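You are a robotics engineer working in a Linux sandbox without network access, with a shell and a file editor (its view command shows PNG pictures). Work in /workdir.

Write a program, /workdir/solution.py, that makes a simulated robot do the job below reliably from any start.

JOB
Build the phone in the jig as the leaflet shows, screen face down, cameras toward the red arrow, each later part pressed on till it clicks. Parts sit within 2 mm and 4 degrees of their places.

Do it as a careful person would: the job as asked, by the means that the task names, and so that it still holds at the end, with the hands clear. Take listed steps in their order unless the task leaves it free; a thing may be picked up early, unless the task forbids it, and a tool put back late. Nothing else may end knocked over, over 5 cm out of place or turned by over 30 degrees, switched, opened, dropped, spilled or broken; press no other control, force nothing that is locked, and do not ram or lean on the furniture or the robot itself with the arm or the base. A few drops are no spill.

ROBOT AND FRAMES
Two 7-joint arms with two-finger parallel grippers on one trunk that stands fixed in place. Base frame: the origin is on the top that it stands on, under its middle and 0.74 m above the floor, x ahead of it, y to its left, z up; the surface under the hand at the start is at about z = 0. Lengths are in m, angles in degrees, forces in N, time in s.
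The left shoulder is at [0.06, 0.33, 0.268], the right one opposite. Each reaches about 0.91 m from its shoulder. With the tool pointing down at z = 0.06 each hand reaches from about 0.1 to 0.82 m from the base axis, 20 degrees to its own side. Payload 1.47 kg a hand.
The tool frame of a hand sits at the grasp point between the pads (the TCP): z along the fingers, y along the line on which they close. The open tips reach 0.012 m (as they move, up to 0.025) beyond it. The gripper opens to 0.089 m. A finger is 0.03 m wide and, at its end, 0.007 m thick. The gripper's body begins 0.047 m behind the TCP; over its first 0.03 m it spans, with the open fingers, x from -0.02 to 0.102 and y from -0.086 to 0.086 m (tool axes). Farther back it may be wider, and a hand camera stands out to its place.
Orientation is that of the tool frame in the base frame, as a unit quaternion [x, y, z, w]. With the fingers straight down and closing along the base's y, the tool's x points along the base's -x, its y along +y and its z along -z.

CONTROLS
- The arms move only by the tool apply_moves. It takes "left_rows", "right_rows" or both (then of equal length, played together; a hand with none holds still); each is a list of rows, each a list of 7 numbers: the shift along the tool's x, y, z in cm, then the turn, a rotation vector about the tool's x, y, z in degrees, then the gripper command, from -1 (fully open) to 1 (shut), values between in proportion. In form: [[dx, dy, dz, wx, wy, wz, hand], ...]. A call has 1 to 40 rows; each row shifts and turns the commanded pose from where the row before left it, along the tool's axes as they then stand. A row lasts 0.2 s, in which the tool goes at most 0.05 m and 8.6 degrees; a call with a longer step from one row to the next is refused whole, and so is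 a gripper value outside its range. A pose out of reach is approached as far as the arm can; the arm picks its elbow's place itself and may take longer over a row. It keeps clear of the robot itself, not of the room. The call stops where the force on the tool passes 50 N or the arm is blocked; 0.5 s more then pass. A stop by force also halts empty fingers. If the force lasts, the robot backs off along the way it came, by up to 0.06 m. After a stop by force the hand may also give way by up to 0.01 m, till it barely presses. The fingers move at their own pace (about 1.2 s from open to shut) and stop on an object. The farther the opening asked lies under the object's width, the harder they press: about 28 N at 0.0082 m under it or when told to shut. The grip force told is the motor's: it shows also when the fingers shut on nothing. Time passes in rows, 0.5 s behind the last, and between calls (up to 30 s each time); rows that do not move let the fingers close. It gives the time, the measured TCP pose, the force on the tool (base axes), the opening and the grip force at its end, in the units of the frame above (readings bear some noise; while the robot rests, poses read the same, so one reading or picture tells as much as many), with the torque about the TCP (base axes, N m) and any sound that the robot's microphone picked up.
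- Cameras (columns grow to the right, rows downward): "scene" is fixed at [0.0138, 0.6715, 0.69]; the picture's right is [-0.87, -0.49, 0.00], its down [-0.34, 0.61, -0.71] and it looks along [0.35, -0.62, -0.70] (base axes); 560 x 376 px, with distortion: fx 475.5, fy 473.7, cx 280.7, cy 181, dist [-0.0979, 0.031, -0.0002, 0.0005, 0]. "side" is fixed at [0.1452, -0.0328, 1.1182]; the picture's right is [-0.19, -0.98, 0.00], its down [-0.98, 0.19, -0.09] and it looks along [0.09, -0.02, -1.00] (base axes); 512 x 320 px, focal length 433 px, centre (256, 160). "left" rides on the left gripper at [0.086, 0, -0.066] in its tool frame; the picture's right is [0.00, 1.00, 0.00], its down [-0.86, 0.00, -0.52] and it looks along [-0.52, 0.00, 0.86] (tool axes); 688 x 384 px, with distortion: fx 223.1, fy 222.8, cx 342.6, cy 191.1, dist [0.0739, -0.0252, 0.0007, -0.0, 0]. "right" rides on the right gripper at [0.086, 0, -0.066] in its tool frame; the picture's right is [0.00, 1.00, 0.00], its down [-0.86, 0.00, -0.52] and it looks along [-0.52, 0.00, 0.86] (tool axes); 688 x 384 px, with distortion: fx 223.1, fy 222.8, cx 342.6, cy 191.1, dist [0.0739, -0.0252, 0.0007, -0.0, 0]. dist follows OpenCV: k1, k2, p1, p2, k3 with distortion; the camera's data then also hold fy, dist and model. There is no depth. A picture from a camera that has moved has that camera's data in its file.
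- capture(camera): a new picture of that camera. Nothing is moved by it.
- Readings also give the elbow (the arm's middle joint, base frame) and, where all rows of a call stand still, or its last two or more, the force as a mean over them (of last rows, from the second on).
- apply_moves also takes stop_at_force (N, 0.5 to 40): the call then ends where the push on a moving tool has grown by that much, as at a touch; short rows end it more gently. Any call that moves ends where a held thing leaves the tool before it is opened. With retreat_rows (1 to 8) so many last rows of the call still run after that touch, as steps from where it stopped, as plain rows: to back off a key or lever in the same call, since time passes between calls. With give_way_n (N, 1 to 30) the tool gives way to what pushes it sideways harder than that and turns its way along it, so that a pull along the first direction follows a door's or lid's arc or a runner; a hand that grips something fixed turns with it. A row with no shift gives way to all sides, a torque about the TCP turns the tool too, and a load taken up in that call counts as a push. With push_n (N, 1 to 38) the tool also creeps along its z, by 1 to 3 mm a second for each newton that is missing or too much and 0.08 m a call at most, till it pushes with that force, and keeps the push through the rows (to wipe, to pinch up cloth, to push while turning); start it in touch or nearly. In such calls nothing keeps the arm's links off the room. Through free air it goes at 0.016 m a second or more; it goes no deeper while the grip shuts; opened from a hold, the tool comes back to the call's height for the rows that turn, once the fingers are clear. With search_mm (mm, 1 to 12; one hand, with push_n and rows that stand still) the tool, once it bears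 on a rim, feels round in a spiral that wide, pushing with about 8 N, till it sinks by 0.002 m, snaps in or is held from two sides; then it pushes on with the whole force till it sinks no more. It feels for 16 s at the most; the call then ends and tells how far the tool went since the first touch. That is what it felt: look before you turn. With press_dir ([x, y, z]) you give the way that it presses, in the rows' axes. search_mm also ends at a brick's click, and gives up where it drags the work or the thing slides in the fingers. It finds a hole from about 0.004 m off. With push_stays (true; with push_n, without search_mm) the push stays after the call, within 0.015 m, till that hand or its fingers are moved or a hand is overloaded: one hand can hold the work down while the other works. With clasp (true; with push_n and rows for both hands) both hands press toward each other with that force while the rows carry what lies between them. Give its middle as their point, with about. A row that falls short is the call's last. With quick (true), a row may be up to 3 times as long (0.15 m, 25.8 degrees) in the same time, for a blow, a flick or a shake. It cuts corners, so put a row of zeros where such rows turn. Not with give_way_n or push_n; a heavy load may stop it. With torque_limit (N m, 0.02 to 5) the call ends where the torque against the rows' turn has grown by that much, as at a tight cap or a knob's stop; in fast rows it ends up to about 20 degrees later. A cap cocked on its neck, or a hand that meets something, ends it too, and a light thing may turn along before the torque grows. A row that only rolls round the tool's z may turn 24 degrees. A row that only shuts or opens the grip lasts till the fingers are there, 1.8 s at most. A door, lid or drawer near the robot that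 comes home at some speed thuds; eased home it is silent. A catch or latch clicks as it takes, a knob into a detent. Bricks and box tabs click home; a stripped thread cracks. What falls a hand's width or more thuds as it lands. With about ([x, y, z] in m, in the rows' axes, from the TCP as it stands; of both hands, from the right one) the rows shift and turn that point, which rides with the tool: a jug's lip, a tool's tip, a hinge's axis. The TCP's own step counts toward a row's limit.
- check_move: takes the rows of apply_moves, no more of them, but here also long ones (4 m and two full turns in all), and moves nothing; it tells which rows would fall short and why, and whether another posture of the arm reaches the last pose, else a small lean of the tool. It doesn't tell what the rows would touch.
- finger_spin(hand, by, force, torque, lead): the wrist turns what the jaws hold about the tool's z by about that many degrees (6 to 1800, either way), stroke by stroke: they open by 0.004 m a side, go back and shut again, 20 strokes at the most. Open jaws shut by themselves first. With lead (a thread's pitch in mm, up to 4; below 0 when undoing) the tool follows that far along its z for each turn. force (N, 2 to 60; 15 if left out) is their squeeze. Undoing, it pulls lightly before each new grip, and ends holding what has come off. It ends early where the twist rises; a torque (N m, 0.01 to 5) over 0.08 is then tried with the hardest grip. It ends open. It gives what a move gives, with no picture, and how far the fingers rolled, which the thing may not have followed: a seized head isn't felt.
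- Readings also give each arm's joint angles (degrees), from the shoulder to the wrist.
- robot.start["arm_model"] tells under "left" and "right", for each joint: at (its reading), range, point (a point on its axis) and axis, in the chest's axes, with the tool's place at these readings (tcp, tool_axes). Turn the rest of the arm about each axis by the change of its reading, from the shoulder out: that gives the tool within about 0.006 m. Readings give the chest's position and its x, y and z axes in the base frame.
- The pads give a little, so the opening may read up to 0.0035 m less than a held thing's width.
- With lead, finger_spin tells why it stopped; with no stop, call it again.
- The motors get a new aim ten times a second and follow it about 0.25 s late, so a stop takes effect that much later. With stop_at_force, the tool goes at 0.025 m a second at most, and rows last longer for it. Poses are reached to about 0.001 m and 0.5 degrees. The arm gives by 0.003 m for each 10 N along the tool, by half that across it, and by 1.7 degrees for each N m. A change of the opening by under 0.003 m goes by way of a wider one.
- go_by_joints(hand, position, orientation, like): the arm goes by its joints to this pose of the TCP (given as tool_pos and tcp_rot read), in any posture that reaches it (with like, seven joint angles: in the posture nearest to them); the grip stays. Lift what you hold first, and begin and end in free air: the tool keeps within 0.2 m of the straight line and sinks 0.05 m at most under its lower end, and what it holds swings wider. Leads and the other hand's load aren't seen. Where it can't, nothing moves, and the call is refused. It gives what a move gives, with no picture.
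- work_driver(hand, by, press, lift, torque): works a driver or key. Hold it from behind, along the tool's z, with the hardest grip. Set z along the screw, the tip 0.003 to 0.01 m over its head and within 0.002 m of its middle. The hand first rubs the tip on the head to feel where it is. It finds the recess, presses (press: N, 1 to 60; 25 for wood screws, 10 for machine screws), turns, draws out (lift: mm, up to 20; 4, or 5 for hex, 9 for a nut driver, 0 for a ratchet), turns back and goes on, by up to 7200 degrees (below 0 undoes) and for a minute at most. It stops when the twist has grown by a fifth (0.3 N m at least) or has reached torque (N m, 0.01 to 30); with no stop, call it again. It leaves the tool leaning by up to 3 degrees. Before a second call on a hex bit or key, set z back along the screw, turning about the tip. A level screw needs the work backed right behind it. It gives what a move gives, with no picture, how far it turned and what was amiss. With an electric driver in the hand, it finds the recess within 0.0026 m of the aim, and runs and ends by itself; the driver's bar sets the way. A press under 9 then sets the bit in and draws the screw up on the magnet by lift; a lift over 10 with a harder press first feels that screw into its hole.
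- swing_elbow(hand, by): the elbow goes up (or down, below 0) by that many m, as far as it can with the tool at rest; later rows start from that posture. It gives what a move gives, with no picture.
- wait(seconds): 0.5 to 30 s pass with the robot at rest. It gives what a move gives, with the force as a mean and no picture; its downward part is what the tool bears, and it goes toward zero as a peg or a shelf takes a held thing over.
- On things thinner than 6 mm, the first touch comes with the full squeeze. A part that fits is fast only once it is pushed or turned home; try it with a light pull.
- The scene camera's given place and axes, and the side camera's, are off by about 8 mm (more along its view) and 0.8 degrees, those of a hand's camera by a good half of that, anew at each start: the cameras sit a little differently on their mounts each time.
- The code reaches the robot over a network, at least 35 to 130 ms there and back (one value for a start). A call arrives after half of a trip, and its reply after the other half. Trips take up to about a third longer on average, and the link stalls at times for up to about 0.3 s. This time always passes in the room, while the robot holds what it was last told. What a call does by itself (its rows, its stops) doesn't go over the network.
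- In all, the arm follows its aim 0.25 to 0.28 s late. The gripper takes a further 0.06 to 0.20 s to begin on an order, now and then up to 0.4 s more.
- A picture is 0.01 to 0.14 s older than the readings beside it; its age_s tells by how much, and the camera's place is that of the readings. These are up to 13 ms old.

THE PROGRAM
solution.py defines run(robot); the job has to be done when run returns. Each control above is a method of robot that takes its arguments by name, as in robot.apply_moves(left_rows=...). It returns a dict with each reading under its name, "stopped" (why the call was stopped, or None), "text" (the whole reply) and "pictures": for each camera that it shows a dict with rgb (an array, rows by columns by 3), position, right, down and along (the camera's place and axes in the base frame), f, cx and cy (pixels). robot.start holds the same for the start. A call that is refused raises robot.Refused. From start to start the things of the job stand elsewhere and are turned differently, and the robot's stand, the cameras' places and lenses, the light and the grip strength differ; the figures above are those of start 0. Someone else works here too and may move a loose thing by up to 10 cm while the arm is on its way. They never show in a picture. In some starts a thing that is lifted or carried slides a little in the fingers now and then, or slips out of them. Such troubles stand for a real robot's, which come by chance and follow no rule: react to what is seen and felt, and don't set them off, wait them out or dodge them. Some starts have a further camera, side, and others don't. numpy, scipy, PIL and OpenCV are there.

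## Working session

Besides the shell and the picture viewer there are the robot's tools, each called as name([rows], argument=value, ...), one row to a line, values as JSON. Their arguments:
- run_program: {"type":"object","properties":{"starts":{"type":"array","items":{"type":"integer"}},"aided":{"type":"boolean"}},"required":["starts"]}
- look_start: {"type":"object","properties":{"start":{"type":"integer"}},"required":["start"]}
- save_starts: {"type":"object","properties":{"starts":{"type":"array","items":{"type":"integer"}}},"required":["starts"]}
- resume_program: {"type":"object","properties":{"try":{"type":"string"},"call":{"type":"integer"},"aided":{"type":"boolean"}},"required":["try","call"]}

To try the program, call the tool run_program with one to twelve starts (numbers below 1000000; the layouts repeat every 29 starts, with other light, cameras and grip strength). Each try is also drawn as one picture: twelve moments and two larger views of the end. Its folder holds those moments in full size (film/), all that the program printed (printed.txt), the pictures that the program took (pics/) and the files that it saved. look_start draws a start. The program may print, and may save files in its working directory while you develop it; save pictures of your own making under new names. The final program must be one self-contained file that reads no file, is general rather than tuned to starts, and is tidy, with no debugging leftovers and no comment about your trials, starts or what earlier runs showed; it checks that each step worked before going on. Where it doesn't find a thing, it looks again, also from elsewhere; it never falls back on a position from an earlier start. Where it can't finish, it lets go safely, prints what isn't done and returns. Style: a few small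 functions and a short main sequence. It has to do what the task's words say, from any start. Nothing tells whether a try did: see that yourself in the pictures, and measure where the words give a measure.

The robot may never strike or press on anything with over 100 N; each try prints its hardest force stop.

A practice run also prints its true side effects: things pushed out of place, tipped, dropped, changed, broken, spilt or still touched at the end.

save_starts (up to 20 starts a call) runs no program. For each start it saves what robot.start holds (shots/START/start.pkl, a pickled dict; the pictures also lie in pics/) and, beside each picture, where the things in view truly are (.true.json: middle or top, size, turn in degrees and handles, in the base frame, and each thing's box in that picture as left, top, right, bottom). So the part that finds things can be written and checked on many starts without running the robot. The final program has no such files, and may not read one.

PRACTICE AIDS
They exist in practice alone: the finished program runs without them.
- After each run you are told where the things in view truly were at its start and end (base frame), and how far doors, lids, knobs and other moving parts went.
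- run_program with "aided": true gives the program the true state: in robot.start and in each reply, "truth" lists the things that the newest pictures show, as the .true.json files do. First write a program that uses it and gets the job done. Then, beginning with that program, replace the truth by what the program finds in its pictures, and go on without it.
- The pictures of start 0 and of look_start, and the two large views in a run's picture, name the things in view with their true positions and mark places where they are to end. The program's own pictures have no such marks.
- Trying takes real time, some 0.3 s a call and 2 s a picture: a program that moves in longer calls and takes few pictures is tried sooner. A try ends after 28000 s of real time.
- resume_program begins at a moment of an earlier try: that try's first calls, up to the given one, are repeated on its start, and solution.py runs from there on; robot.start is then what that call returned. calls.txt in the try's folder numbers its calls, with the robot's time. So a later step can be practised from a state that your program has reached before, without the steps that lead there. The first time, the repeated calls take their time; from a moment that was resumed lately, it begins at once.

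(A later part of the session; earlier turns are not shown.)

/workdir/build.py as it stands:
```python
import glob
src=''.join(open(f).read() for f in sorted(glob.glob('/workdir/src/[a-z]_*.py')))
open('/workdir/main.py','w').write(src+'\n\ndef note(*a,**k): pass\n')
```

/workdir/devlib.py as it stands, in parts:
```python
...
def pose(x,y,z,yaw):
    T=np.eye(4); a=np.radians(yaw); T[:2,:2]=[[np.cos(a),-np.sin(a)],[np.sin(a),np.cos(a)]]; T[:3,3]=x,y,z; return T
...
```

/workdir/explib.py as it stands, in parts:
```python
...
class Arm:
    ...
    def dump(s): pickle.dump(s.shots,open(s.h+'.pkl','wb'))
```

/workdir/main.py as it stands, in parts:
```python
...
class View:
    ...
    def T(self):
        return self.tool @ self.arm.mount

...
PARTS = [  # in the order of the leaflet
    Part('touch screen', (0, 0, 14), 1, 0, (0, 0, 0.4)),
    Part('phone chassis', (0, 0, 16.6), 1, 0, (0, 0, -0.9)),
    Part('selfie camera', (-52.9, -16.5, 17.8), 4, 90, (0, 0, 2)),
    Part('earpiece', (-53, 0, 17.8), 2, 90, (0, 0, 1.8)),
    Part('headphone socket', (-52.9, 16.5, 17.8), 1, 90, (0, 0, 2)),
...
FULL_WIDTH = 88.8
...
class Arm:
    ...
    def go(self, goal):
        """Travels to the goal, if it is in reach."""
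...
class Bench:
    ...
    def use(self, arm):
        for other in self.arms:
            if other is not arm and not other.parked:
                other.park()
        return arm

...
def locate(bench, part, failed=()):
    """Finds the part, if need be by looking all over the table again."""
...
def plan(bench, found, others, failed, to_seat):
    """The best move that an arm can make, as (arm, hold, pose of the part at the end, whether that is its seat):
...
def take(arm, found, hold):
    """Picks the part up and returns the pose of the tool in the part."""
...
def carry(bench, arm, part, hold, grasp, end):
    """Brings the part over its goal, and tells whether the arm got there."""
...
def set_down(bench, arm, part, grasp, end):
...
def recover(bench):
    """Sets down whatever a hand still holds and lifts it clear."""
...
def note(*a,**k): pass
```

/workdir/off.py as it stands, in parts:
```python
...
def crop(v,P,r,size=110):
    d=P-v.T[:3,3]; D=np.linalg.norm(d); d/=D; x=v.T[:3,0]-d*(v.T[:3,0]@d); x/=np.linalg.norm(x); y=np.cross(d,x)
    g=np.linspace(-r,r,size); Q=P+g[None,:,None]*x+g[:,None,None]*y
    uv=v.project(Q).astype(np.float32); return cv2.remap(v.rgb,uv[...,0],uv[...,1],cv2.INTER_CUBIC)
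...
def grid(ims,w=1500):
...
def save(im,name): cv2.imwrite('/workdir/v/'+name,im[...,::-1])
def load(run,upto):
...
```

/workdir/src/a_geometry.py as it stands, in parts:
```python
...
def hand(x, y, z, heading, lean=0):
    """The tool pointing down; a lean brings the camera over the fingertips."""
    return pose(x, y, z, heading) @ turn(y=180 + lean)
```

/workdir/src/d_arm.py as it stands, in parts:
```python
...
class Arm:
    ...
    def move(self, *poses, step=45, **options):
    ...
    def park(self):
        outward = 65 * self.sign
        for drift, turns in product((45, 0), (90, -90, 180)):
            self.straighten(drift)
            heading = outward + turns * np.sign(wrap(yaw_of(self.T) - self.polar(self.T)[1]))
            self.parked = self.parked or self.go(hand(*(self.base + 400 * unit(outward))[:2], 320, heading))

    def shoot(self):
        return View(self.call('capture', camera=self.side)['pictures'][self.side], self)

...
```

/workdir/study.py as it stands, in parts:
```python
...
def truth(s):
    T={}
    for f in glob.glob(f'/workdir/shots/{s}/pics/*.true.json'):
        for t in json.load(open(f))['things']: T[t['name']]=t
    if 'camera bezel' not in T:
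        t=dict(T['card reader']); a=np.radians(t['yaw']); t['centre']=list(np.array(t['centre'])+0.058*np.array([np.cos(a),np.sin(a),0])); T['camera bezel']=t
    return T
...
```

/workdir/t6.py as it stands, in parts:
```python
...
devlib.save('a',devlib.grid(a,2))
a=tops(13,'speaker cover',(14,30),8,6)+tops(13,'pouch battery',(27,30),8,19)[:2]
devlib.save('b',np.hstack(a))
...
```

```bash
cd /workdir; awk -F/ '$1>700' runs/029_start38/log.txt | grep -v -E 'straight|False T\[|rival|pressed|before grip' | sed 's/examined mainboard/ex/' | cut -c1-125 | head -75
```

```text
704/112 carry False 42.40 0.00 True
704/112 TROUBLE the part was lost on the way
715/114 ex 2 0.15 [264.8 122.6 45.1] -141.35 86.66 True T[230 178   7] y179.0 t166 z[ 0 15]
718/115 ex 3 0.01 [288.7 156.8 0.1] -89.60 8.53 True T[230 178   7] y179.0 t166 z[ 0 15]
732/118 near 3 [[[199.3 148.4 16.5] 4.38] [[229.3 188.4 16.5] 4.33] [[195.3 175.4 16.5] 2.73]] [[[252.9 -24.3 -4.8] 0.46] [[2
738/120 ex 2 0.01 [188.4 150.3 6.8] 21.09 97.58 True T[230 178   7] y179.0 t166 z[ 0 15]
744/122 ex 2 0.46 [229.8 178.1 7.1] 0.29 16.97 True T[230 178   7] y179.0 t166 z[ 0 15]
747/123 ex 3 0.47 [229.7 178.3 7.4] 0.36 16.29 True T[230 178   7] y179.0 t166 z[ 0 15]
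750/123 plan mainboard left 4.13 lean 30 0 0 headings 0.36 -90.19 True 0
759/124 gripped [0.1 0.7 -0.2] 48.00 12.40
764/125 in hand 0.49 [0.2 0.7 0.0] [-0.1 1.5 0.1] 46.00 T[314 260  36] y90.0 t176 z[33 39]
772/125 touch [-0.0 0.1 2.4] 0
773/125 push [0.1 0.2 1.9] 0
774/125 search [-2.3 1.2 2.2] 0 True 46.70
780/125 press mainboard [0.2 -0.6 1.8] 0
789/127 ex 2 0.32 [314.0 262.4 19.5] -91.02 171.89 True T[314 262  21] y89.0 t177 z[18 23]
792/128 ex 3 0.31 [313.7 262.2 21.6] 89.60 0.00 True T[314 262  21] y89.0 t177 z[18 23]
801/131 near 3 [[[197.3 151.2 16.5] 3.43]] [[[118.3 297.0 -12.9] 0.43] [[78.6 264.8 -12.9] 0.43] [[159.0 -35.8 -4.8] 0.38]]
809/133 ex 2 0.01 [212.7 147.1 -2.0] -67.89 180.00 True T[314 262  21] y89.0 t177 z[18 23]
857/146 plan mainboard left 4.00 lean 30 0 0 headings 89.60 -90.19 True 0
866/147 gripped [-0.3 -0.5 0.2] 47.30 9.30
870/148 in hand 0.55 [0.6 1.3 0.2] [-0.6 0.7 -0.5] 47.30 T[313 258  35] y-91.0 t177 z[32 38]
877/148 touch [0.0 0.4 1.9] 0
878/148 push [-0.1 0.6 1.2] 0
879/148 search [-1.1 -1.1 0.2] 0 True 48.20
885/148 press mainboard [-0.4 -0.2 1.3] 0
896/150 ex 2 0.35 [312.6 260.0 20.9] -90.58 8.02 True T[313 260  20] y-90.0 t180 z[18 22]
899/151 ex 3 0.36 [312.8 259.5 20.4] -89.73 0.00 True T[313 260  20] y-90.0 t180 z[18 22]
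910/154 near 3 [[[197.3 150.2 16.5] 3.58] [[205.3 183.2 16.5] 1.74]] [[[116.9 295.4 -12.9] 0.43] [[78.6 265.2 -12.9] 0.42] [[
918/156 ex 2 0.12 [197.1 156.5 30.2] 171.70 84.80 True T[313 260  20] y-90.0 t180 z[18 22]
921/157 ex 3 0.10 [210.2 148.7 0.7] -68.25 161.23 True T[313 260  20] y-90.0 t180 z[18 22]
927/159 ex 2 0.08 [213.2 167.1 31.7] 13.23 96.12 True T[313 260  20] y-90.0 t180 z[18 22]
974/170 plan mainboard left 4.00 lean 30 0 0 headings -89.73 -90.19 True 0
983/171 gripped [0.3 0.0 0.2] 47.60 10.80
987/172 in hand 0.38 [0.6 -0.1 -0.1] [-0.3 -0.0 -1.8] 47.60 T[314 260  35] y-91.0 t180 z[33 36]
990/172 touch [0.4 -1.3 1.0] 0
991/172 push [0.5 -0.9 0.6] 0
992/172 search [1.8 -1.7 0.7] 0 True 48.10
999/172 press mainboard [0.1 -0.2 1.4] 0
1008/174 ex 2 0.37 [311.8 257.5 20.9] -91.07 0.00 True T[312 258  20] y-91.0 t179 z[18 22]
1011/175 ex 3 0.32 [312.2 257.8 21.4] -90.85 0.00 True T[312 258  20] y-91.0 t179 z[18 22]
1020/178 near 3 [[[198.3 150.2 16.5] 3.77]] [[[78.4 264.9 -12.9] 0.43] [[119.0 297.9 -12.9] 0.43] [[161.1 -40.9 -4.8] 0.38]]
1028/180 ex 2 0.13 [197.0 156.4 29.7] -168.64 84.72 True T[312 258  20] y-91.0 t179 z[18 22]
1031/181 ex 3 0.04 [217.4 154.2 21.8] 109.92 87.53 True T[312 258  20] y-91.0 t179 z[18 22]
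1146/214 survey 20 0
1168/220 near 3 [] [[[249.9 -455.7 -4.8] 0.44] [[118.0 -361.1 -12.9] 0.38] [[114.1 -291.8 -12.9] 0.38]]
1229/235 plan mainboard right 6.99 lean 3 57 0 headings -90.68 90.00 False 0
1232/236 edges [[24.98 0.11]]
1232/236 TROUBLE the part is no longer there
1239/238 ex 2 0.14 [235.0 -396.1 -1.3] 89.96 180.00 True T[312 258  20] y-91.0 t179 z[18 22]
1244/239 ex 3 0.18 [233.9 -383.0 31.6] 3.95 89.99 True T[312 258  20] y-91.0 t179 z[18 22]
1257/242 near 3 [] [[[248.6 -454.1 -4.8] 0.41] [[118.2 -359.2 -12.9] 0.41] [[100.4 -310.1 -12.9] 0.39]]
1384/278 survey 19 11
1402/284 near 3 [] [[[249.5 -455.6 -4.8] 0.43] [[117.0 -360.9 -12.9] 0.41] [[99.5 -308.2 -12.9] 0.39]]
1521/320 survey 20 1
1545/326 near 3 [] [[[249.8 -17.1 -4.8] 0.44] [[239.0 8.1 -4.8] 0.43] [[71.7 -264.7 -12.9] 0.41]]
1605/343 plan mainboard right 3.79 lean 62 -94.68 0 headings 113.54 90.00 False 0
1617/344 gripped [-0.1 0.4 0.0] 48.20 14.00
1622/344 set down [0.2 0.4 -0.3]
1630/346 ex 2 0.27 [284.7 -265.0 2.6] 84.45 180.00 True T[312 258  20] y-91.0 t179 z[18 22]
1633/347 ex 3 0.29 [284.7 -265.1 2.7] -95.52 180.00 True T[312 258  20] y-91.0 t179 z[18 22]
1648/350 near 3 [[[279.0 -239.0 16.5] 7.78] [[287.0 -267.0 16.5] 4.14]] [[[99.6 -309.7 -12.9] 0.38] [[282.4 -141.9 -12.9] 0.3
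1656/352 ex 2 0.29 [285.8 -257.7 3.6] 84.50 180.00 True T[312 258  20] y-91.0 t179 z[18 22]
1659/353 ex 3 0.27 [285.0 -265.1 2.6] 84.47 180.00 True T[312 258  20] y-91.0 t179 z[18 22]
1665/355 ex 2 0.37 [284.8 -265.0 3.2] -95.64 180.00 True T[312 258  20] y-91.0 t179 z[18 22]
1668/356 ex 3 0.43 [285.5 -257.0 3.0] -95.61 180.00 True T[312 258  20] y-91.0 t179 z[18 22]
1678/359 plan mainboard right 3.72 lean 62 -94.68 0 headings 84.39 90.00 False 0
1687/360 gripped [0.2 0.7 -0.2] 48.20 13.20
1692/360 set down [0.6 0.4 7.7]
1700/362 ex 2 0.21 [276.1 -257.8 2.6] 88.80 180.00 True T[312 258  20] y-91.0 t179 z[18 22]
1703/363 ex 3 0.31 [276.4 -249.5 2.8] 88.94 180.00 True T[312 258  20] y-91.0 t179 z[18 22]
1718/366 near 3 [[[275.0 -232.0 16.5] 7.77]] [[[117.7 -360.7 -12.9] 0.38] [[114.2 -292.0 -12.9] 0.38] [[281.0 -142.0 -12.9] 0
1726/368 ex 2 0.32 [276.7 -250.3 3.2] 88.91 180.00 True T[312 258  20] y-91.0 t179 z[18 22]
1729/369 ex 3 0.28 [276.6 -257.6 2.7] -91.15 180.00 True T[312 258  20] y-91.0 t179 z[18 22]
1787/384 plan mainboard right 3.49 lean 62 -94.68 0 headings 88.85 90.00 False 0
```

```bash
cd /workdir; cat off.py; cat pics.py; ls -la runs/029_start38/ runs/029_start35 | head -30; cat src/b_view.py
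```

```text
import rec,sys,numpy as np,devlib,cv2,glob,json,pickle,time
from main import *
np.set_printoptions(suppress=True,linewidth=220,precision=2)
class Fake:
    def __init__(s,start): s.start=start
def replay(run):
    R=rec.load(f'/workdir/runs/{run}/rec.pkl'); fk=Fake(R[0][2]); arms={h:Arm(fk,h,None,[]) for h in ('left','right')}; V=[]; truth={}
    for i,(n,k,r) in enumerate(R):
        if isinstance(r,dict) and 'left_tool_pos' in r:
            for a in arms.values(): a.read(r)
        if isinstance(r,dict):
            for t in r.get('truth',[]) or []: truth={**truth,t['name']:t}
        if n=='capture':
            v=View(rec.unpack(r)['pictures'][k['camera']],arms[k['camera']]); v.call=i; v.truth=truth; v.tag=k.get('tag'); V.append(v)
    return arms,V,R
def top(v,x0,y0,nx,ny,mm,z=0):
    X,Y=np.meshgrid(x0+np.arange(nx)*mm,y0+np.arange(ny)[::-1]*mm); uv=v.project(np.stack([X,Y,X*0+z],-1)).astype(np.float32)
    return cv2.remap(v.rgb,uv[...,0],uv[...,1],cv2.INTER_CUBIC)
def crop(v,P,r,size=110):
    d=P-v.T[:3,3]; D=np.linalg.norm(d); d/=D; x=v.T[:3,0]-d*(v.T[:3,0]@d); x/=np.linalg.norm(x); y=np.cross(d,x)
    g=np.linspace(-r,r,size); Q=P+g[None,:,None]*x+g[:,None,None]*y
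    uv=v.project(Q).astype(np.float32); return cv2.remap(v.rgb,uv[...,0],uv[...,1],cv2.INTER_CUBIC)
def tagged(run):
    arms,V,R=replay(run); tags=pickle.load(open(f'/workdir/runs/{run}/tags.pkl','rb'))
    for v,t in zip(V,tags): v.tag=t
    return arms,V
def calibrated(run):
    arms,V=tagged(run)
    for h,(T,X,b) in pickle.load(open(f'/workdir/runs/{run}/cal.pkl','rb')).items(): arms[h].jig,arms[h].mount,arms[h].blur=T,X,b
    for a in arms.values():
        ps=[Patch(JIG.model,v,a.jig,2) for v in V if v.tag=='jig' and v.arm is a]; [p.compare(inv(p.view.T)@a.jig) for p in ps]
        c=np.median([p.colours[JIG.model.shades.index(('cream',2,True))-1] for p in ps],0); c=c/[1,.98,.87]; a.cast=c/c.mean()
    return arms,V
def overlay(p,scale=3):
    im=np.zeros_like(p.image); im[p.edges]=p.errors
    return cv2.resize(np.hstack([p.image,p.shares@p.colours,128+3*im]).clip(0,255).astype(np.uint8),None,fx=scale,fy=scale,interpolation=cv2.INTER_NEAREST)
def tpose(t):
    T=pose(*(np.array(t['centre'][:2])*1000),t['foot_top_z'][0]*1000,t['yaw']); return T
def rect(v,T,half,res,z):
    xs=(np.arange(int(2*half[0]*res))+.5)/res-half[0]; ys=half[1]-(np.arange(int(2*half[1]*res))+.5)/res
    X,Y=np.meshgrid(xs,ys); uv=v.project(apply(T,np.stack([X,Y,X*0+z],-1))).astype(np.float32)
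    return devlib.ticks(cv2.remap(v.rgb,uv[...,0],uv[...,1],cv2.INTER_CUBIC),half,res)
def from_state(run,state='0'):
    arms,V,R=replay(run); b=pickle.load(open(f'/workdir/runs/{run}/state_{state}.pkl','rb'))
    for a in b.arms:
        o=arms[a.side]; o.jig,o.mount,o.blur,o.cast=a.jig,a.mount,a.blur,a.cast
    return arms,{v.call:v for v in V},R,b
PN={p.name:p for p in PARTS}
def grid(ims,w=1500):
    rows=[[]]
    for im in ims:
        if rows[-1] and sum(i.shape[1]+4 for i in rows[-1])+im.shape[1]>w: rows.append([])
        rows[-1].append(im)
    out=[]
    for r in rows:
        h=max(i.shape[0] for i in r); x=np.hstack([np.pad(i,((0,h-i.shape[0]+4),(0,4),(0,0))) for i in r]); out.append(np.pad(x,((0,0),(0,max(0,w+8-x.shape[1])),(0,0)))[:,:w+8])
    return np.vstack(out)
def save(im,name): cv2.imwrite('/workdir/v/'+name,im[...,::-1])
def load(run,upto):
    f=open(f'/workdir/runs/{run}/rec.pkl','rb'); b=pickle.load(open(f'/workdir/runs/{run}/state_0.pkl','rb')); V={}; arms={a.side:a for a in b.arms}; truth={}
    b.arms[0].room.gaps=b.arms[0].room.gaps.astype(np.float32)
    for i in range(upto+1):
        try: n,k,r=pickle.load(f)
        except Exception: break
        if 'left_tool_pos' in r:
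            for a in b.arms: a.read(r)
        for t in r.get('truth',[]) or []: truth={**truth,t['name']:t}
        if n=='capture': V[i]=View(rec.unpack(r)['pictures'][k['camera']],arms[k['camera']]); V[i].truth=truth
    b.spots={PN[p.name]:[Sighting(PN[p.name],x.T,x.score) for x in s] for p,s in b.spots.items()}
    return b,V
import pickle,sys,cv2,numpy as np
from off import grid,save
def pic(run,calls):
    f=open(f'/workdir/runs/{run}/rec.pkl','rb'); out=[]
    for i in range(max(calls)+1):
        n,k,r=pickle.load(f)
        if i in calls and r.get('pictures'):
            im=cv2.imdecode(list(r['pictures'].values())[0]['rgb'],1).copy(); cv2.putText(im,'%s %d'%(run[-2:],i),(5,15),0,.5,(255,255,0)); out.append(im)
    return out
if __name__=='__main__':
    ims=[]
    for a in sys.argv[1:]:
        run,c=a.split(':'); ims+=pic(run,[int(x) for x in c.split(',')])
    save(grid(ims,1400),'a.png')
runs/029_start35:
total 130372
drwxr-xr-x  4 agent agent      4096 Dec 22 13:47 .
drwxr-xr-x 86 agent agent      4096 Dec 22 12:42 ..
-rw-r--r--  1 agent agent     38966 Jan  1  1970 calls.txt
drwxr-xr-x  2 agent agent      4096 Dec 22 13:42 film
-rw-r--r--  1 agent agent   1489780 Jan  1  1970 film.png
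-rw-r--r--  1 agent agent   5599175 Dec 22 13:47 lite.pkl
-rw-r--r--  1 agent agent     26392 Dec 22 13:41 log.txt
drwxr-xr-x  2 agent agent     32768 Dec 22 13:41 pics
-rw-r--r--  1 agent agent       180 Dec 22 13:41 printed.txt
-rw-r--r--  1 agent agent 119327084 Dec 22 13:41 rec.pkl
-rw-r--r--  1 agent agent        84 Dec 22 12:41 solution.py
-rw-r--r--  1 agent agent   6946259 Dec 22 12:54 state_0.pkl

runs/029_start38/:
total 138968
drwxr-xr-x  4 agent agent      4096 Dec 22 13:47 .
drwxr-xr-x 86 agent agent      4096 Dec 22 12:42 ..
-rw-r--r--  1 agent agent     45843 Jan  1  1970 calls.txt
drwxr-xr-x  2 agent agent      4096 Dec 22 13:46 film
-rw-r--r--  1 agent agent   1525619 Jan  1  1970 film.png
-rw-r--r--  1 agent agent   6465939 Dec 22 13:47 lite.pkl
-rw-r--r--  1 agent agent     29310 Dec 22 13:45 log.txt
drwxr-xr-x  2 agent agent     36864 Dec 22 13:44 pics
-rw-r--r--  1 agent agent       209 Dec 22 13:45 printed.txt
-rw-r--r--  1 agent agent 132756082 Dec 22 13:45 rec.pkl
-rw-r--r--  1 agent agent        84 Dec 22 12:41 solution.py
-rw-r--r--  1 agent agent   1394171 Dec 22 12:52 state_0.pkl

# ---------------------------------------------------------------- pictures

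CAMERA = twist([86.4, 0, -66.3, *np.radians([-24.42, -24.40, 87.55])])


def blur(image, sigma):
    return cv2.GaussianBlur(image, (0, 0), sigma, borderType=cv2.BORDER_REPLICATE).reshape(image.shape)


def tip_depth(width):
    """How far the fingertips reach beyond the tool's origin at this opening."""
    return np.sqrt(55 ** 2 - (width / 2 - 9) ** 2) - 29.8


class View:
    """A picture of a hand camera, with the pose of that hand."""

    def __init__(self, picture, arm):
        self.rgb, self.arm, self.width, self.tool = picture['rgb'], arm, arm.width, arm.T.copy()
        axes = Rotation.from_matrix(np.array([picture['right'], picture['down'], picture['along']]).T)
        self.tool[:3, :3] = axes.as_matrix() @ CAMERA[:3, :3].T  # read more finely than the tool's own axes
        self.focal = np.array([picture['f'], picture.get('fy', picture['f'])])
        self.centre = np.array([picture['cx'], picture['cy']])
        self.dist = np.array(picture.get('dist', np.zeros(5)), float)

    @property
    def T(self):
        return self.tool @ self.arm.mount

    def pixels(self, points):
        """Where points, given in the camera's frame, show."""
        x, y = (np.clip(points[..., i] / np.maximum(points[..., 2], 1), -1.9, 1.9) for i in (0, 1))
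        r2, (k1, k2, p1, p2, k3) = np.minimum(x * x + y * y, 3.6), self.dist
        k = 1 + r2 * (k1 + r2 * (k2 + r2 * k3))
        u, v = x * k + 2 * p1 * x * y + p2 * (r2 + 2 * x * x), y * k + p1 * (r2 + 2 * y * y) + 2 * p2 * x * y
        return np.stack([u, v], -1) * self.focal + self.centre

    def project(self, points):
        return self.pixels(apply(inv(self.T), points))

    def rays(self, pixels):
        matrix = np.vstack([np.c_[np.diag(self.focal), self.centre], [0, 0, 1]])
        flat = cv2.undistortPoints(np.array(pixels, float).reshape(-1, 1, 2), matrix, self.dist)[:, 0]
        return np.c_[flat, np.ones(len(flat))]

    def sight(self, point):
        return (self.T[:3, 3] - point) / norm(self.T[:3, 3] - point)

    @lru_cache(maxsize=6)
    def unhidden(self):
        """1 where the fingers are not in the way."""
        mask, gap = np.ones(self.rgb.shape[:2], np.float32), self.width / 2
        for side in (1, -1):
            for ys, zs in (((gap - 0.5, gap + 13), (-35, 0.5)), ((max(gap - 25, 0), gap + 30), (-70, -40))):
                corners = [(x, side * y, tip_depth(self.width) + z) for x, y, z in product((-16, 16), ys, zs)]
                hull = cv2.convexHull(self.pixels(apply(inv(self.arm.mount), corners)).round().astype(np.int32))
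                cv2.fillConvexPoly(mask, hull, 0)
        return mask

    @lru_cache(maxsize=4)
    def light(self):
        """What white looks like at each pixel: the camera's cast times the brightness round about."""
        small = [cv2.resize(np.float32(image), None, fx=1 / 8, fy=1 / 8, interpolation=cv2.INTER_AREA)
                 for image in ((self.rgb / self.arm.cast).max(2) * self.unhidden(), self.unhidden())]
        level = blur(small[0], 4.5) / (blur(small[1], 4.5) + 1e-6) + 1
        return cv2.resize(level, self.rgb.shape[1::-1])[..., None] * np.float32(self.arm.cast)

    @lru_cache(maxsize=6)
    def relit(self, grain):
        """The picture in per cent of the light round about, with no detail finer than the grain."""
        return blur(self.rgb / self.light() * 100, max(0.3, 0.45 * grain * self.focal[0] / self.T[2, 3]))

    def sample(self, points, grain):
        """The colours at a grid of points, and which of them are in sight."""
        pixels = np.float32(self.project(points))
        return (cv2.remap(self.relit(grain), pixels, None, cv2.INTER_LINEAR),
                cv2.erode(cv2.remap(self.unhidden(), pixels, None, cv2.INTER_NEAREST), np.ones((5, 5))))

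    def sees_table(self, points, purity=1):
        """Which points stand before the blue table, and so in free air. A higher purity rules out teal."""
        r, g, b = cv2.split(cv2.blur(self.rgb, (3, 3)) / self.arm.cast)
        blue = cv2.morphologyEx(np.uint8((b > 1.4 * r + 10) & (b > purity * g)), cv2.MORPH_OPEN, np.ones((7, 7)))
        u, v = np.round(self.project(points)).astype(int).T
        return np.pad(blue, 1)[np.clip(v + 1, 0, blue.shape[0] + 1), np.clip(u + 1, 0, blue.shape[1] + 1)] > 0


# ---------------------------------------------------------------- painted models

def box(x, y, length, width, bottom, top, colour, radius=0):
    """An upright prism: its outline, two levels and a colour. With no height it is a printed patch."""
    angles = np.linspace(0, 90, 5) if radius else [0]
    outline = [(np.array([x + sx * (length / 2 - radius), y + sy * (width / 2 - radius)]) + radius * unit(90 * k + a)[:2])
               for k, (sx, sy) in enumerate([(1, 1), (-1, 1), (-1, -1), (1, -1)]) for a in angles]
    return np.array(outline), bottom, top, colour


def disc(x, y, diameter, bottom, top, colour):
    return box(x, y, diameter, diameter, bottom, top, colour, diameter / 2)


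def prism_faces(outline, bottom, top):
    """Corners and outward normal of each face."""
    low, high = (np.c_[outline, np.full(len(outline), z)] for z in (bottom, top))
    yield high, np.array([0, 0, 1.])
    if top > bottom:
        yield low, np.array([0, 0, -1.])
        for a, b in zip(range(len(low)), np.roll(range(len(low)), -1)):
            if norm(low[b] - low[a]) > 0.01:
                yield np.array([low[a], low[b], high[b], high[a]]), np.cross(low[b] - low[a], [0, 0, 1]) / norm(low[b] - low[a])


class Model:
    """Prisms, listed from the bottom up. Faces of one colour that look the same way share a shade;
    shade 0 is the background, which also shows through patches without colour."""

    def __init__(self, *prisms):
        self.shades, faces = [None], []
        for k, (outline, bottom, top, colour) in enumerate(prisms):
            for corners, normal in prism_faces(outline, bottom, top):
                axis = np.argmax(np.abs(normal))
                shade = colour and (colour, axis, normal[axis] > 0)
                self.shades += [shade] * (shade not in self.shades)
                rim = np.vstack([np.linspace(a, b, int(norm(b - a) / 15) + 1, endpoint=False)
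                                 for a, b in zip(corners, np.roll(corners, -1, 0))])
                faces.append((rim, normal, normal @ corners[0], self.shades.index(shade), k))
        rims, *rest = zip(*faces)
        self.points, self.ends = np.vstack(rims), np.cumsum([0] + [len(rim) for rim in rims])
        self.normals, self.offsets, self.shade, self.owner = map(np.array, rest)
        self.spans = np.array([[*outline.min(0), bottom, *outline.max(0), top] for outline, bottom, top, _ in prisms])
        self.size = np.ptp(self.points, axis=0)
        self.middle = self.points.min(0) + self.size / 2

    def buries(self, points):
        """How deep each point lies under the top of the model."""
        over = ((points[:, None, :2] > self.spans[:, :2]) & (points[:, None, :2] < self.spans[:, 3:5])).all(2)
        return np.maximum(over * (self.spans[:, 5] - points[:, 2:]), 0).max(1)

    def paint(self, pixels, eye, shape):
        """The number of the face, counted from 1, that each pixel shows."""
        low, high = self.spans[:, :3], self.spans[:, 3:]
        level = low[:, 2] if eye[2] > 0 else -high[:, 2]
        nearness = np.where(high[:, 2] > low[:, 2], -norm((np.clip(eye, low, high) - eye)[:, :2], axis=1), -1e5)
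        order = np.lexsort((np.abs(self.normals[:, 2]), self.owner, nearness[self.owner], level[self.owner]))
        image, pixels = np.zeros(shape, np.uint16), np.round(pixels * 16).astype(np.int32)
        for k in order[(self.normals @ eye > self.offsets)[order]]:
            cv2.fillPoly(image, [pixels[self.ends[k]:self.ends[k + 1]]], int(k) + 1, cv2.LINE_8, 4)
        return image


class Patch:
    """The piece of a picture round a model, to be compared with a painting of that model."""
    FINE = 4

    def __init__(self, model, view, T, coarse=1, soft=0.5):
        self.model, self.view, self.soft = model, view, soft
        pixels, frame = view.project(apply(T, model.points)), np.array(view.rgb.shape[1::-1])
        self.step = step = int(coarse * np.ceil(np.sqrt(np.prod(np.ptp(pixels, axis=0)) + 1) / 220))
        self.corner = np.clip(pixels.min(0) - 8 * step, 0, frame - 5 * step).astype(int)
        (left, top), (w, h) = self.corner, np.clip((np.minimum(pixels.max(0) + 8 * step, frame) - self.corner) // step, 4, None).astype(int)
        crop = lambda image: cv2.resize(np.float32(image[top:top + h * step, left:left + w * step]), (w, h), interpolation=cv2.INTER_AREA)
        self.image = blur(crop(view.rgb), soft)
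        self.usable = cv2.erode(crop(view.unhidden()), np.ones((3, 3))) > 0.99
        self.cells = np.arange(h * self.FINE)[:, None] // self.FINE * w + np.arange(w * self.FINE) // self.FINE
        self.rays = view.rays(np.dstack(np.meshgrid(range(w), range(h))) * step + self.corner + (step - 1) / 2).reshape(h, w, 3)

    def cover(self, C):
        """The share that each shade has of each pixel; C is the model's pose in the camera's frame."""
        model, count = self.model, len(self.model.shades)
        pixels = (self.view.pixels(apply(C, model.points)) - self.corner + 0.5) * self.FINE / self.step - 0.5
        self.faces = model.paint(pixels, inv(C)[:3, 3], self.cells.shape)
        cover = np.bincount((self.cells * count + np.r_[0, model.shade][self.faces]).ravel(), minlength=self.usable.size * count)
        cover = cover.reshape(*self.usable.shape, count).astype(np.float32) / self.FINE ** 2
        return blur(cover, np.hypot(self.view.arm.blur / self.step, self.soft))

    def smooth(self, image, weight, sigma):
        weight = np.float32(weight)[..., None]
        return blur(image * weight, sigma) / (blur(weight, sigma) + 1e-9)

    def detail(self, image):
        return image - self.smooth(image, self.usable, 3)

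    def compare(self, C):
        """Chooses the colours that suit the picture best, and finds what the painting leaves unexplained."""
        cover = self.cover(C)
        outside, self.shares = cover[..., :1], cover[..., 1:]
        ground = self.smooth(self.image, (outside[..., 0] > 0.97) * self.usable + 1e-4, 2.5)
        own, details = self.image - outside * ground, self.detail(self.shares)
        self.edges = (blur(np.abs(details).sum(2), 1) > 0.04) & self.usable
        a, b, flat = details[self.edges], self.detail(own)[self.edges], self.shares[self.usable]
        self.weights, anchor = np.ones(len(a), np.float32), 0.01 * np.eye(a.shape[1])
        for _ in range(2):
            self.colours = np.float32(solve(a.T * self.weights @ a + 0.01 * flat.T @ flat + anchor,
                                            a.T * self.weights @ b + 0.01 * flat.T @ own[self.usable] + anchor.sum(1)[:, None] * self.image.mean((0, 1))))
            self.errors = b - a @ self.colours
            squares = (self.errors ** 2).sum(1)
            self.weights = 1 / (1 + squares / (6 * np.median(np.r_[squares, 0]) + 20))
        self.painting = self.detail(self.shares @ self.colours + outside * ground)
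        self.contrast = self.painting[self.edges] + self.errors
        self.variance = 10 * np.mean(np.r_[self.weights * squares, 10])

    def slopes(self, C):
        """How the painting changes with a small twist of the model in its own frame."""
        model, back = self.model, inv(C)
        eye, ways, faces = back[:3, 3], self.rays @ back[:3, :3].T, self.faces[2::self.FINE, 2::self.FINE].astype(int) - 1
        depth = (model.offsets[faces] - model.normals[faces] @ eye) / np.minimum((model.normals[faces] * ways).sum(2), -1e-3)
        farthest = apply(C, model.points)[:, 2].max()
        depth = cv2.erode(np.where(faces < 0, farthest, np.minimum(depth, farthest)), np.ones((3, 3)))
        depth = np.where(depth < farthest, depth, cv2.erode(depth, np.ones((7, 7))))[self.edges, None]
        points, rays, slopes = eye + ways[self.edges] * depth, self.rays[self.edges], 0
        for axis in (0, 1):
            flow = (C[axis, :3] - rays[:, axis, None] * C[2, :3]) * self.view.focal[axis] / self.step / np.maximum(depth, 10)
            gradient = cv2.Sobel(self.painting, -1, 1 - axis, axis, ksize=1)[self.edges] / 2
            slopes = slopes - gradient[:, :, None] * np.c_[flow, np.cross(points, flow)][:, None]
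        return slopes

    def equations(self, T):
        C = inv(self.view.T) @ T
        self.compare(C)
        slopes = self.slopes(C)
        weighted = (slopes * self.weights[:, None, None]).reshape(-1, 6).T / self.variance
        return weighted @ slopes.reshape(-1, 6), weighted @ self.errors.ravel()


def adjoint(T):
    return np.block([[T[:3, :3], np.cross(T[:3, 3], T[:3, :3], axis=0)], [np.zeros((3, 3)), T[:3, :3]]])


def fit(model, views, T, spread, stages=((1, 1.2, 4), (1, 0.5, 4)), mount_spread=None):
    """The pose near T at which the model explains the pictures best; spread tells how far it may be off
    along and about its own axes. With mount_spread the camera's place on the hand is fitted as well."""
    arm, guess, nominal = views[0].arm, T, views[0].arm.mount
    stiffness = 1 / (np.r_[spread, mount_spread or [1e-4] * 6] * np.tile(np.repeat([1, np.pi / 180], 3), 2)) ** 2
    for coarse, soft, rounds in stages:
        patches = [Patch(model, view, T, coarse, soft) for view in views]
        for _ in range(rounds):
            H, g = np.diag(stiffness), -stiffness * np.r_[untwist(inv(guess) @ T), untwist(inv(nominal) @ arm.mount)]
            for patch in patches:
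                own, pull = patch.equations(T)
                link = np.hstack([np.eye(6), -adjoint(inv(T) @ patch.view.T)])
                H, g = H + link.T @ own @ link, g + link.T @ pull
            change = solve(H, g)
            T = T @ twist(change[:6])
            if mount_spread:
                arm.mount = arm.mount @ twist(change[6:])
    return T, patches
```

```bash
cd /workdir; export OMP_NUM_THREADS=1 OPENBLAS_NUM_THREADS=1; cat > t49.py <<'E'
from off import *
ims=[]; keep={}
b,V=load('029_start38',1640)
def near(V,P,a,bb,n=2,r=38):
    vs=sorted([c for c in V if a<=c<=bb],key=lambda c:norm(V[c].T[:3,3]-P))[:n]
    for c in vs: im=crop(V[c],np.array(P,float),r,240).copy(); cv2.putText(im,str(c),(3,14),0,.5,(255,255,0)); ims.append(im)
near(V,[230,178,7],740,747,3); near(V,[314,262,21],785,792,2); near(V,[313,260,21],890,899,1);
t=V[max(V)].truth['pouch battery']; print(t['centre'],t['tilt']); near(V,[285,-262,3],1625,1634,2)
b,V=load('029_start35',1350)
near(V,[383,-202,8],990,1130,2); near(V,[157,-228,16],1160,1178,2,70)
print([(n,np.round(np.array(t['centre'])*1000)) for n,t in V[max(V)].truth.items() if norm(np.array(t['centre'][:2])*1000-[157,-228])<90])
save(grid(ims,1480),'a.png')
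E
python t49.py
```

```text
[0.286, -0.258, 0.003] 0
[]
```

View /workdir/v/a.png

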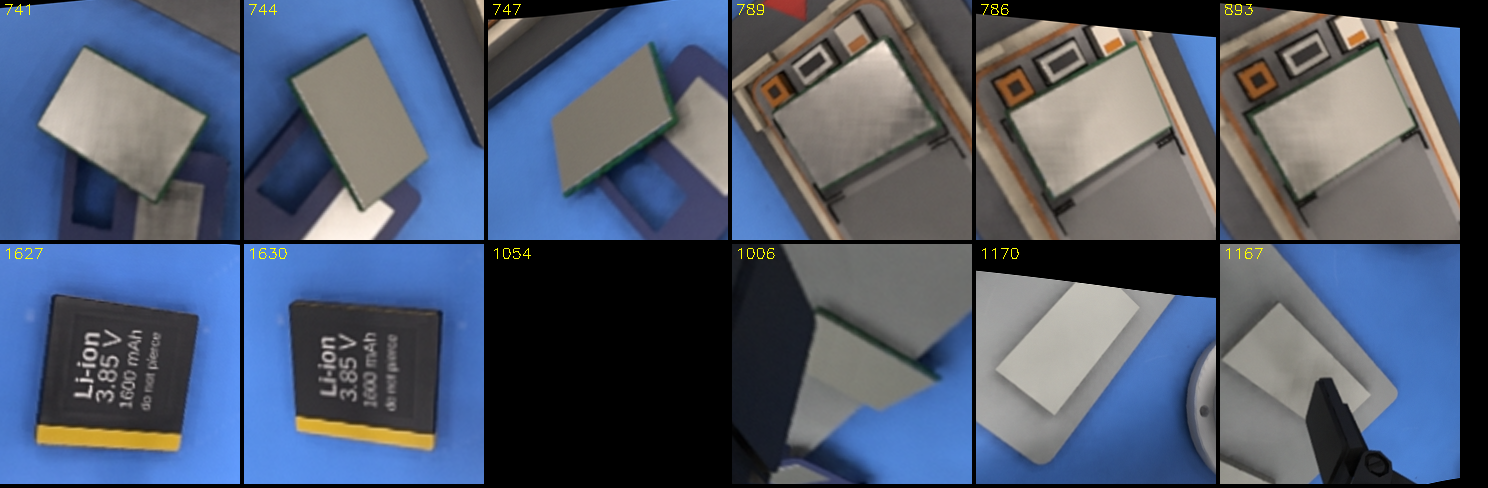

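```bash
cd /workdir; cat > x5.py <<'E'
k={20:[2,3,4],49:[5,6,7],21:[9,10,11],50:[13,14,15],78:[0,12,17],79:[1,16]}[start]
for i in k:
    part=PARTS[i]
    try:
        for a in bench.arms: a.opening=FULL_WIDTH
        found=locate(bench,part)
        arm,hold,end,seated=plan(bench,found,[],[],False)
        grasp=take(bench.use(arm),found,hold)
        other=[a for a in bench.arms if a is not arm][0]; s=arm.sign
        ok=arm.go(hand(400,30*s,380,90*s,90+hold.lean)) or arm.go(hand(400,30*s,380,90*s,105))
        ok2=other.go(hand(400,-(45 if part.length>30 else 20)*s,335,-90*s,120)) or other.go(hand(400,-45*s,300,-90*s,105))
        v=other.shoot(); note('SHOT',i,ok,ok2,(arm.T@inv(grasp))[:3,3]); 
        import pickle; pickle.dump((v.rgb,v.T,v.focal,v.centre,v.dist,arm.T@inv(grasp)),open('u_%d.pkl'%i,'wb'))
        other.move(pose(0,-120*s,0)@other.T); other.park()
        carry(bench,arm,part,hold,grasp,end); set_down(bench,arm,part,grasp,end)
    except Trouble as e: note('TROUBLE',e); recover(bench)
E
echo '{"fast":1,"exp":"x5.py"}' > cfg.json; python build.py; nproc; free -g | head -2
```

```text
2
               total        used        free      shared  buff/cache   available
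Mem:               3           0           3           0           0           3
```

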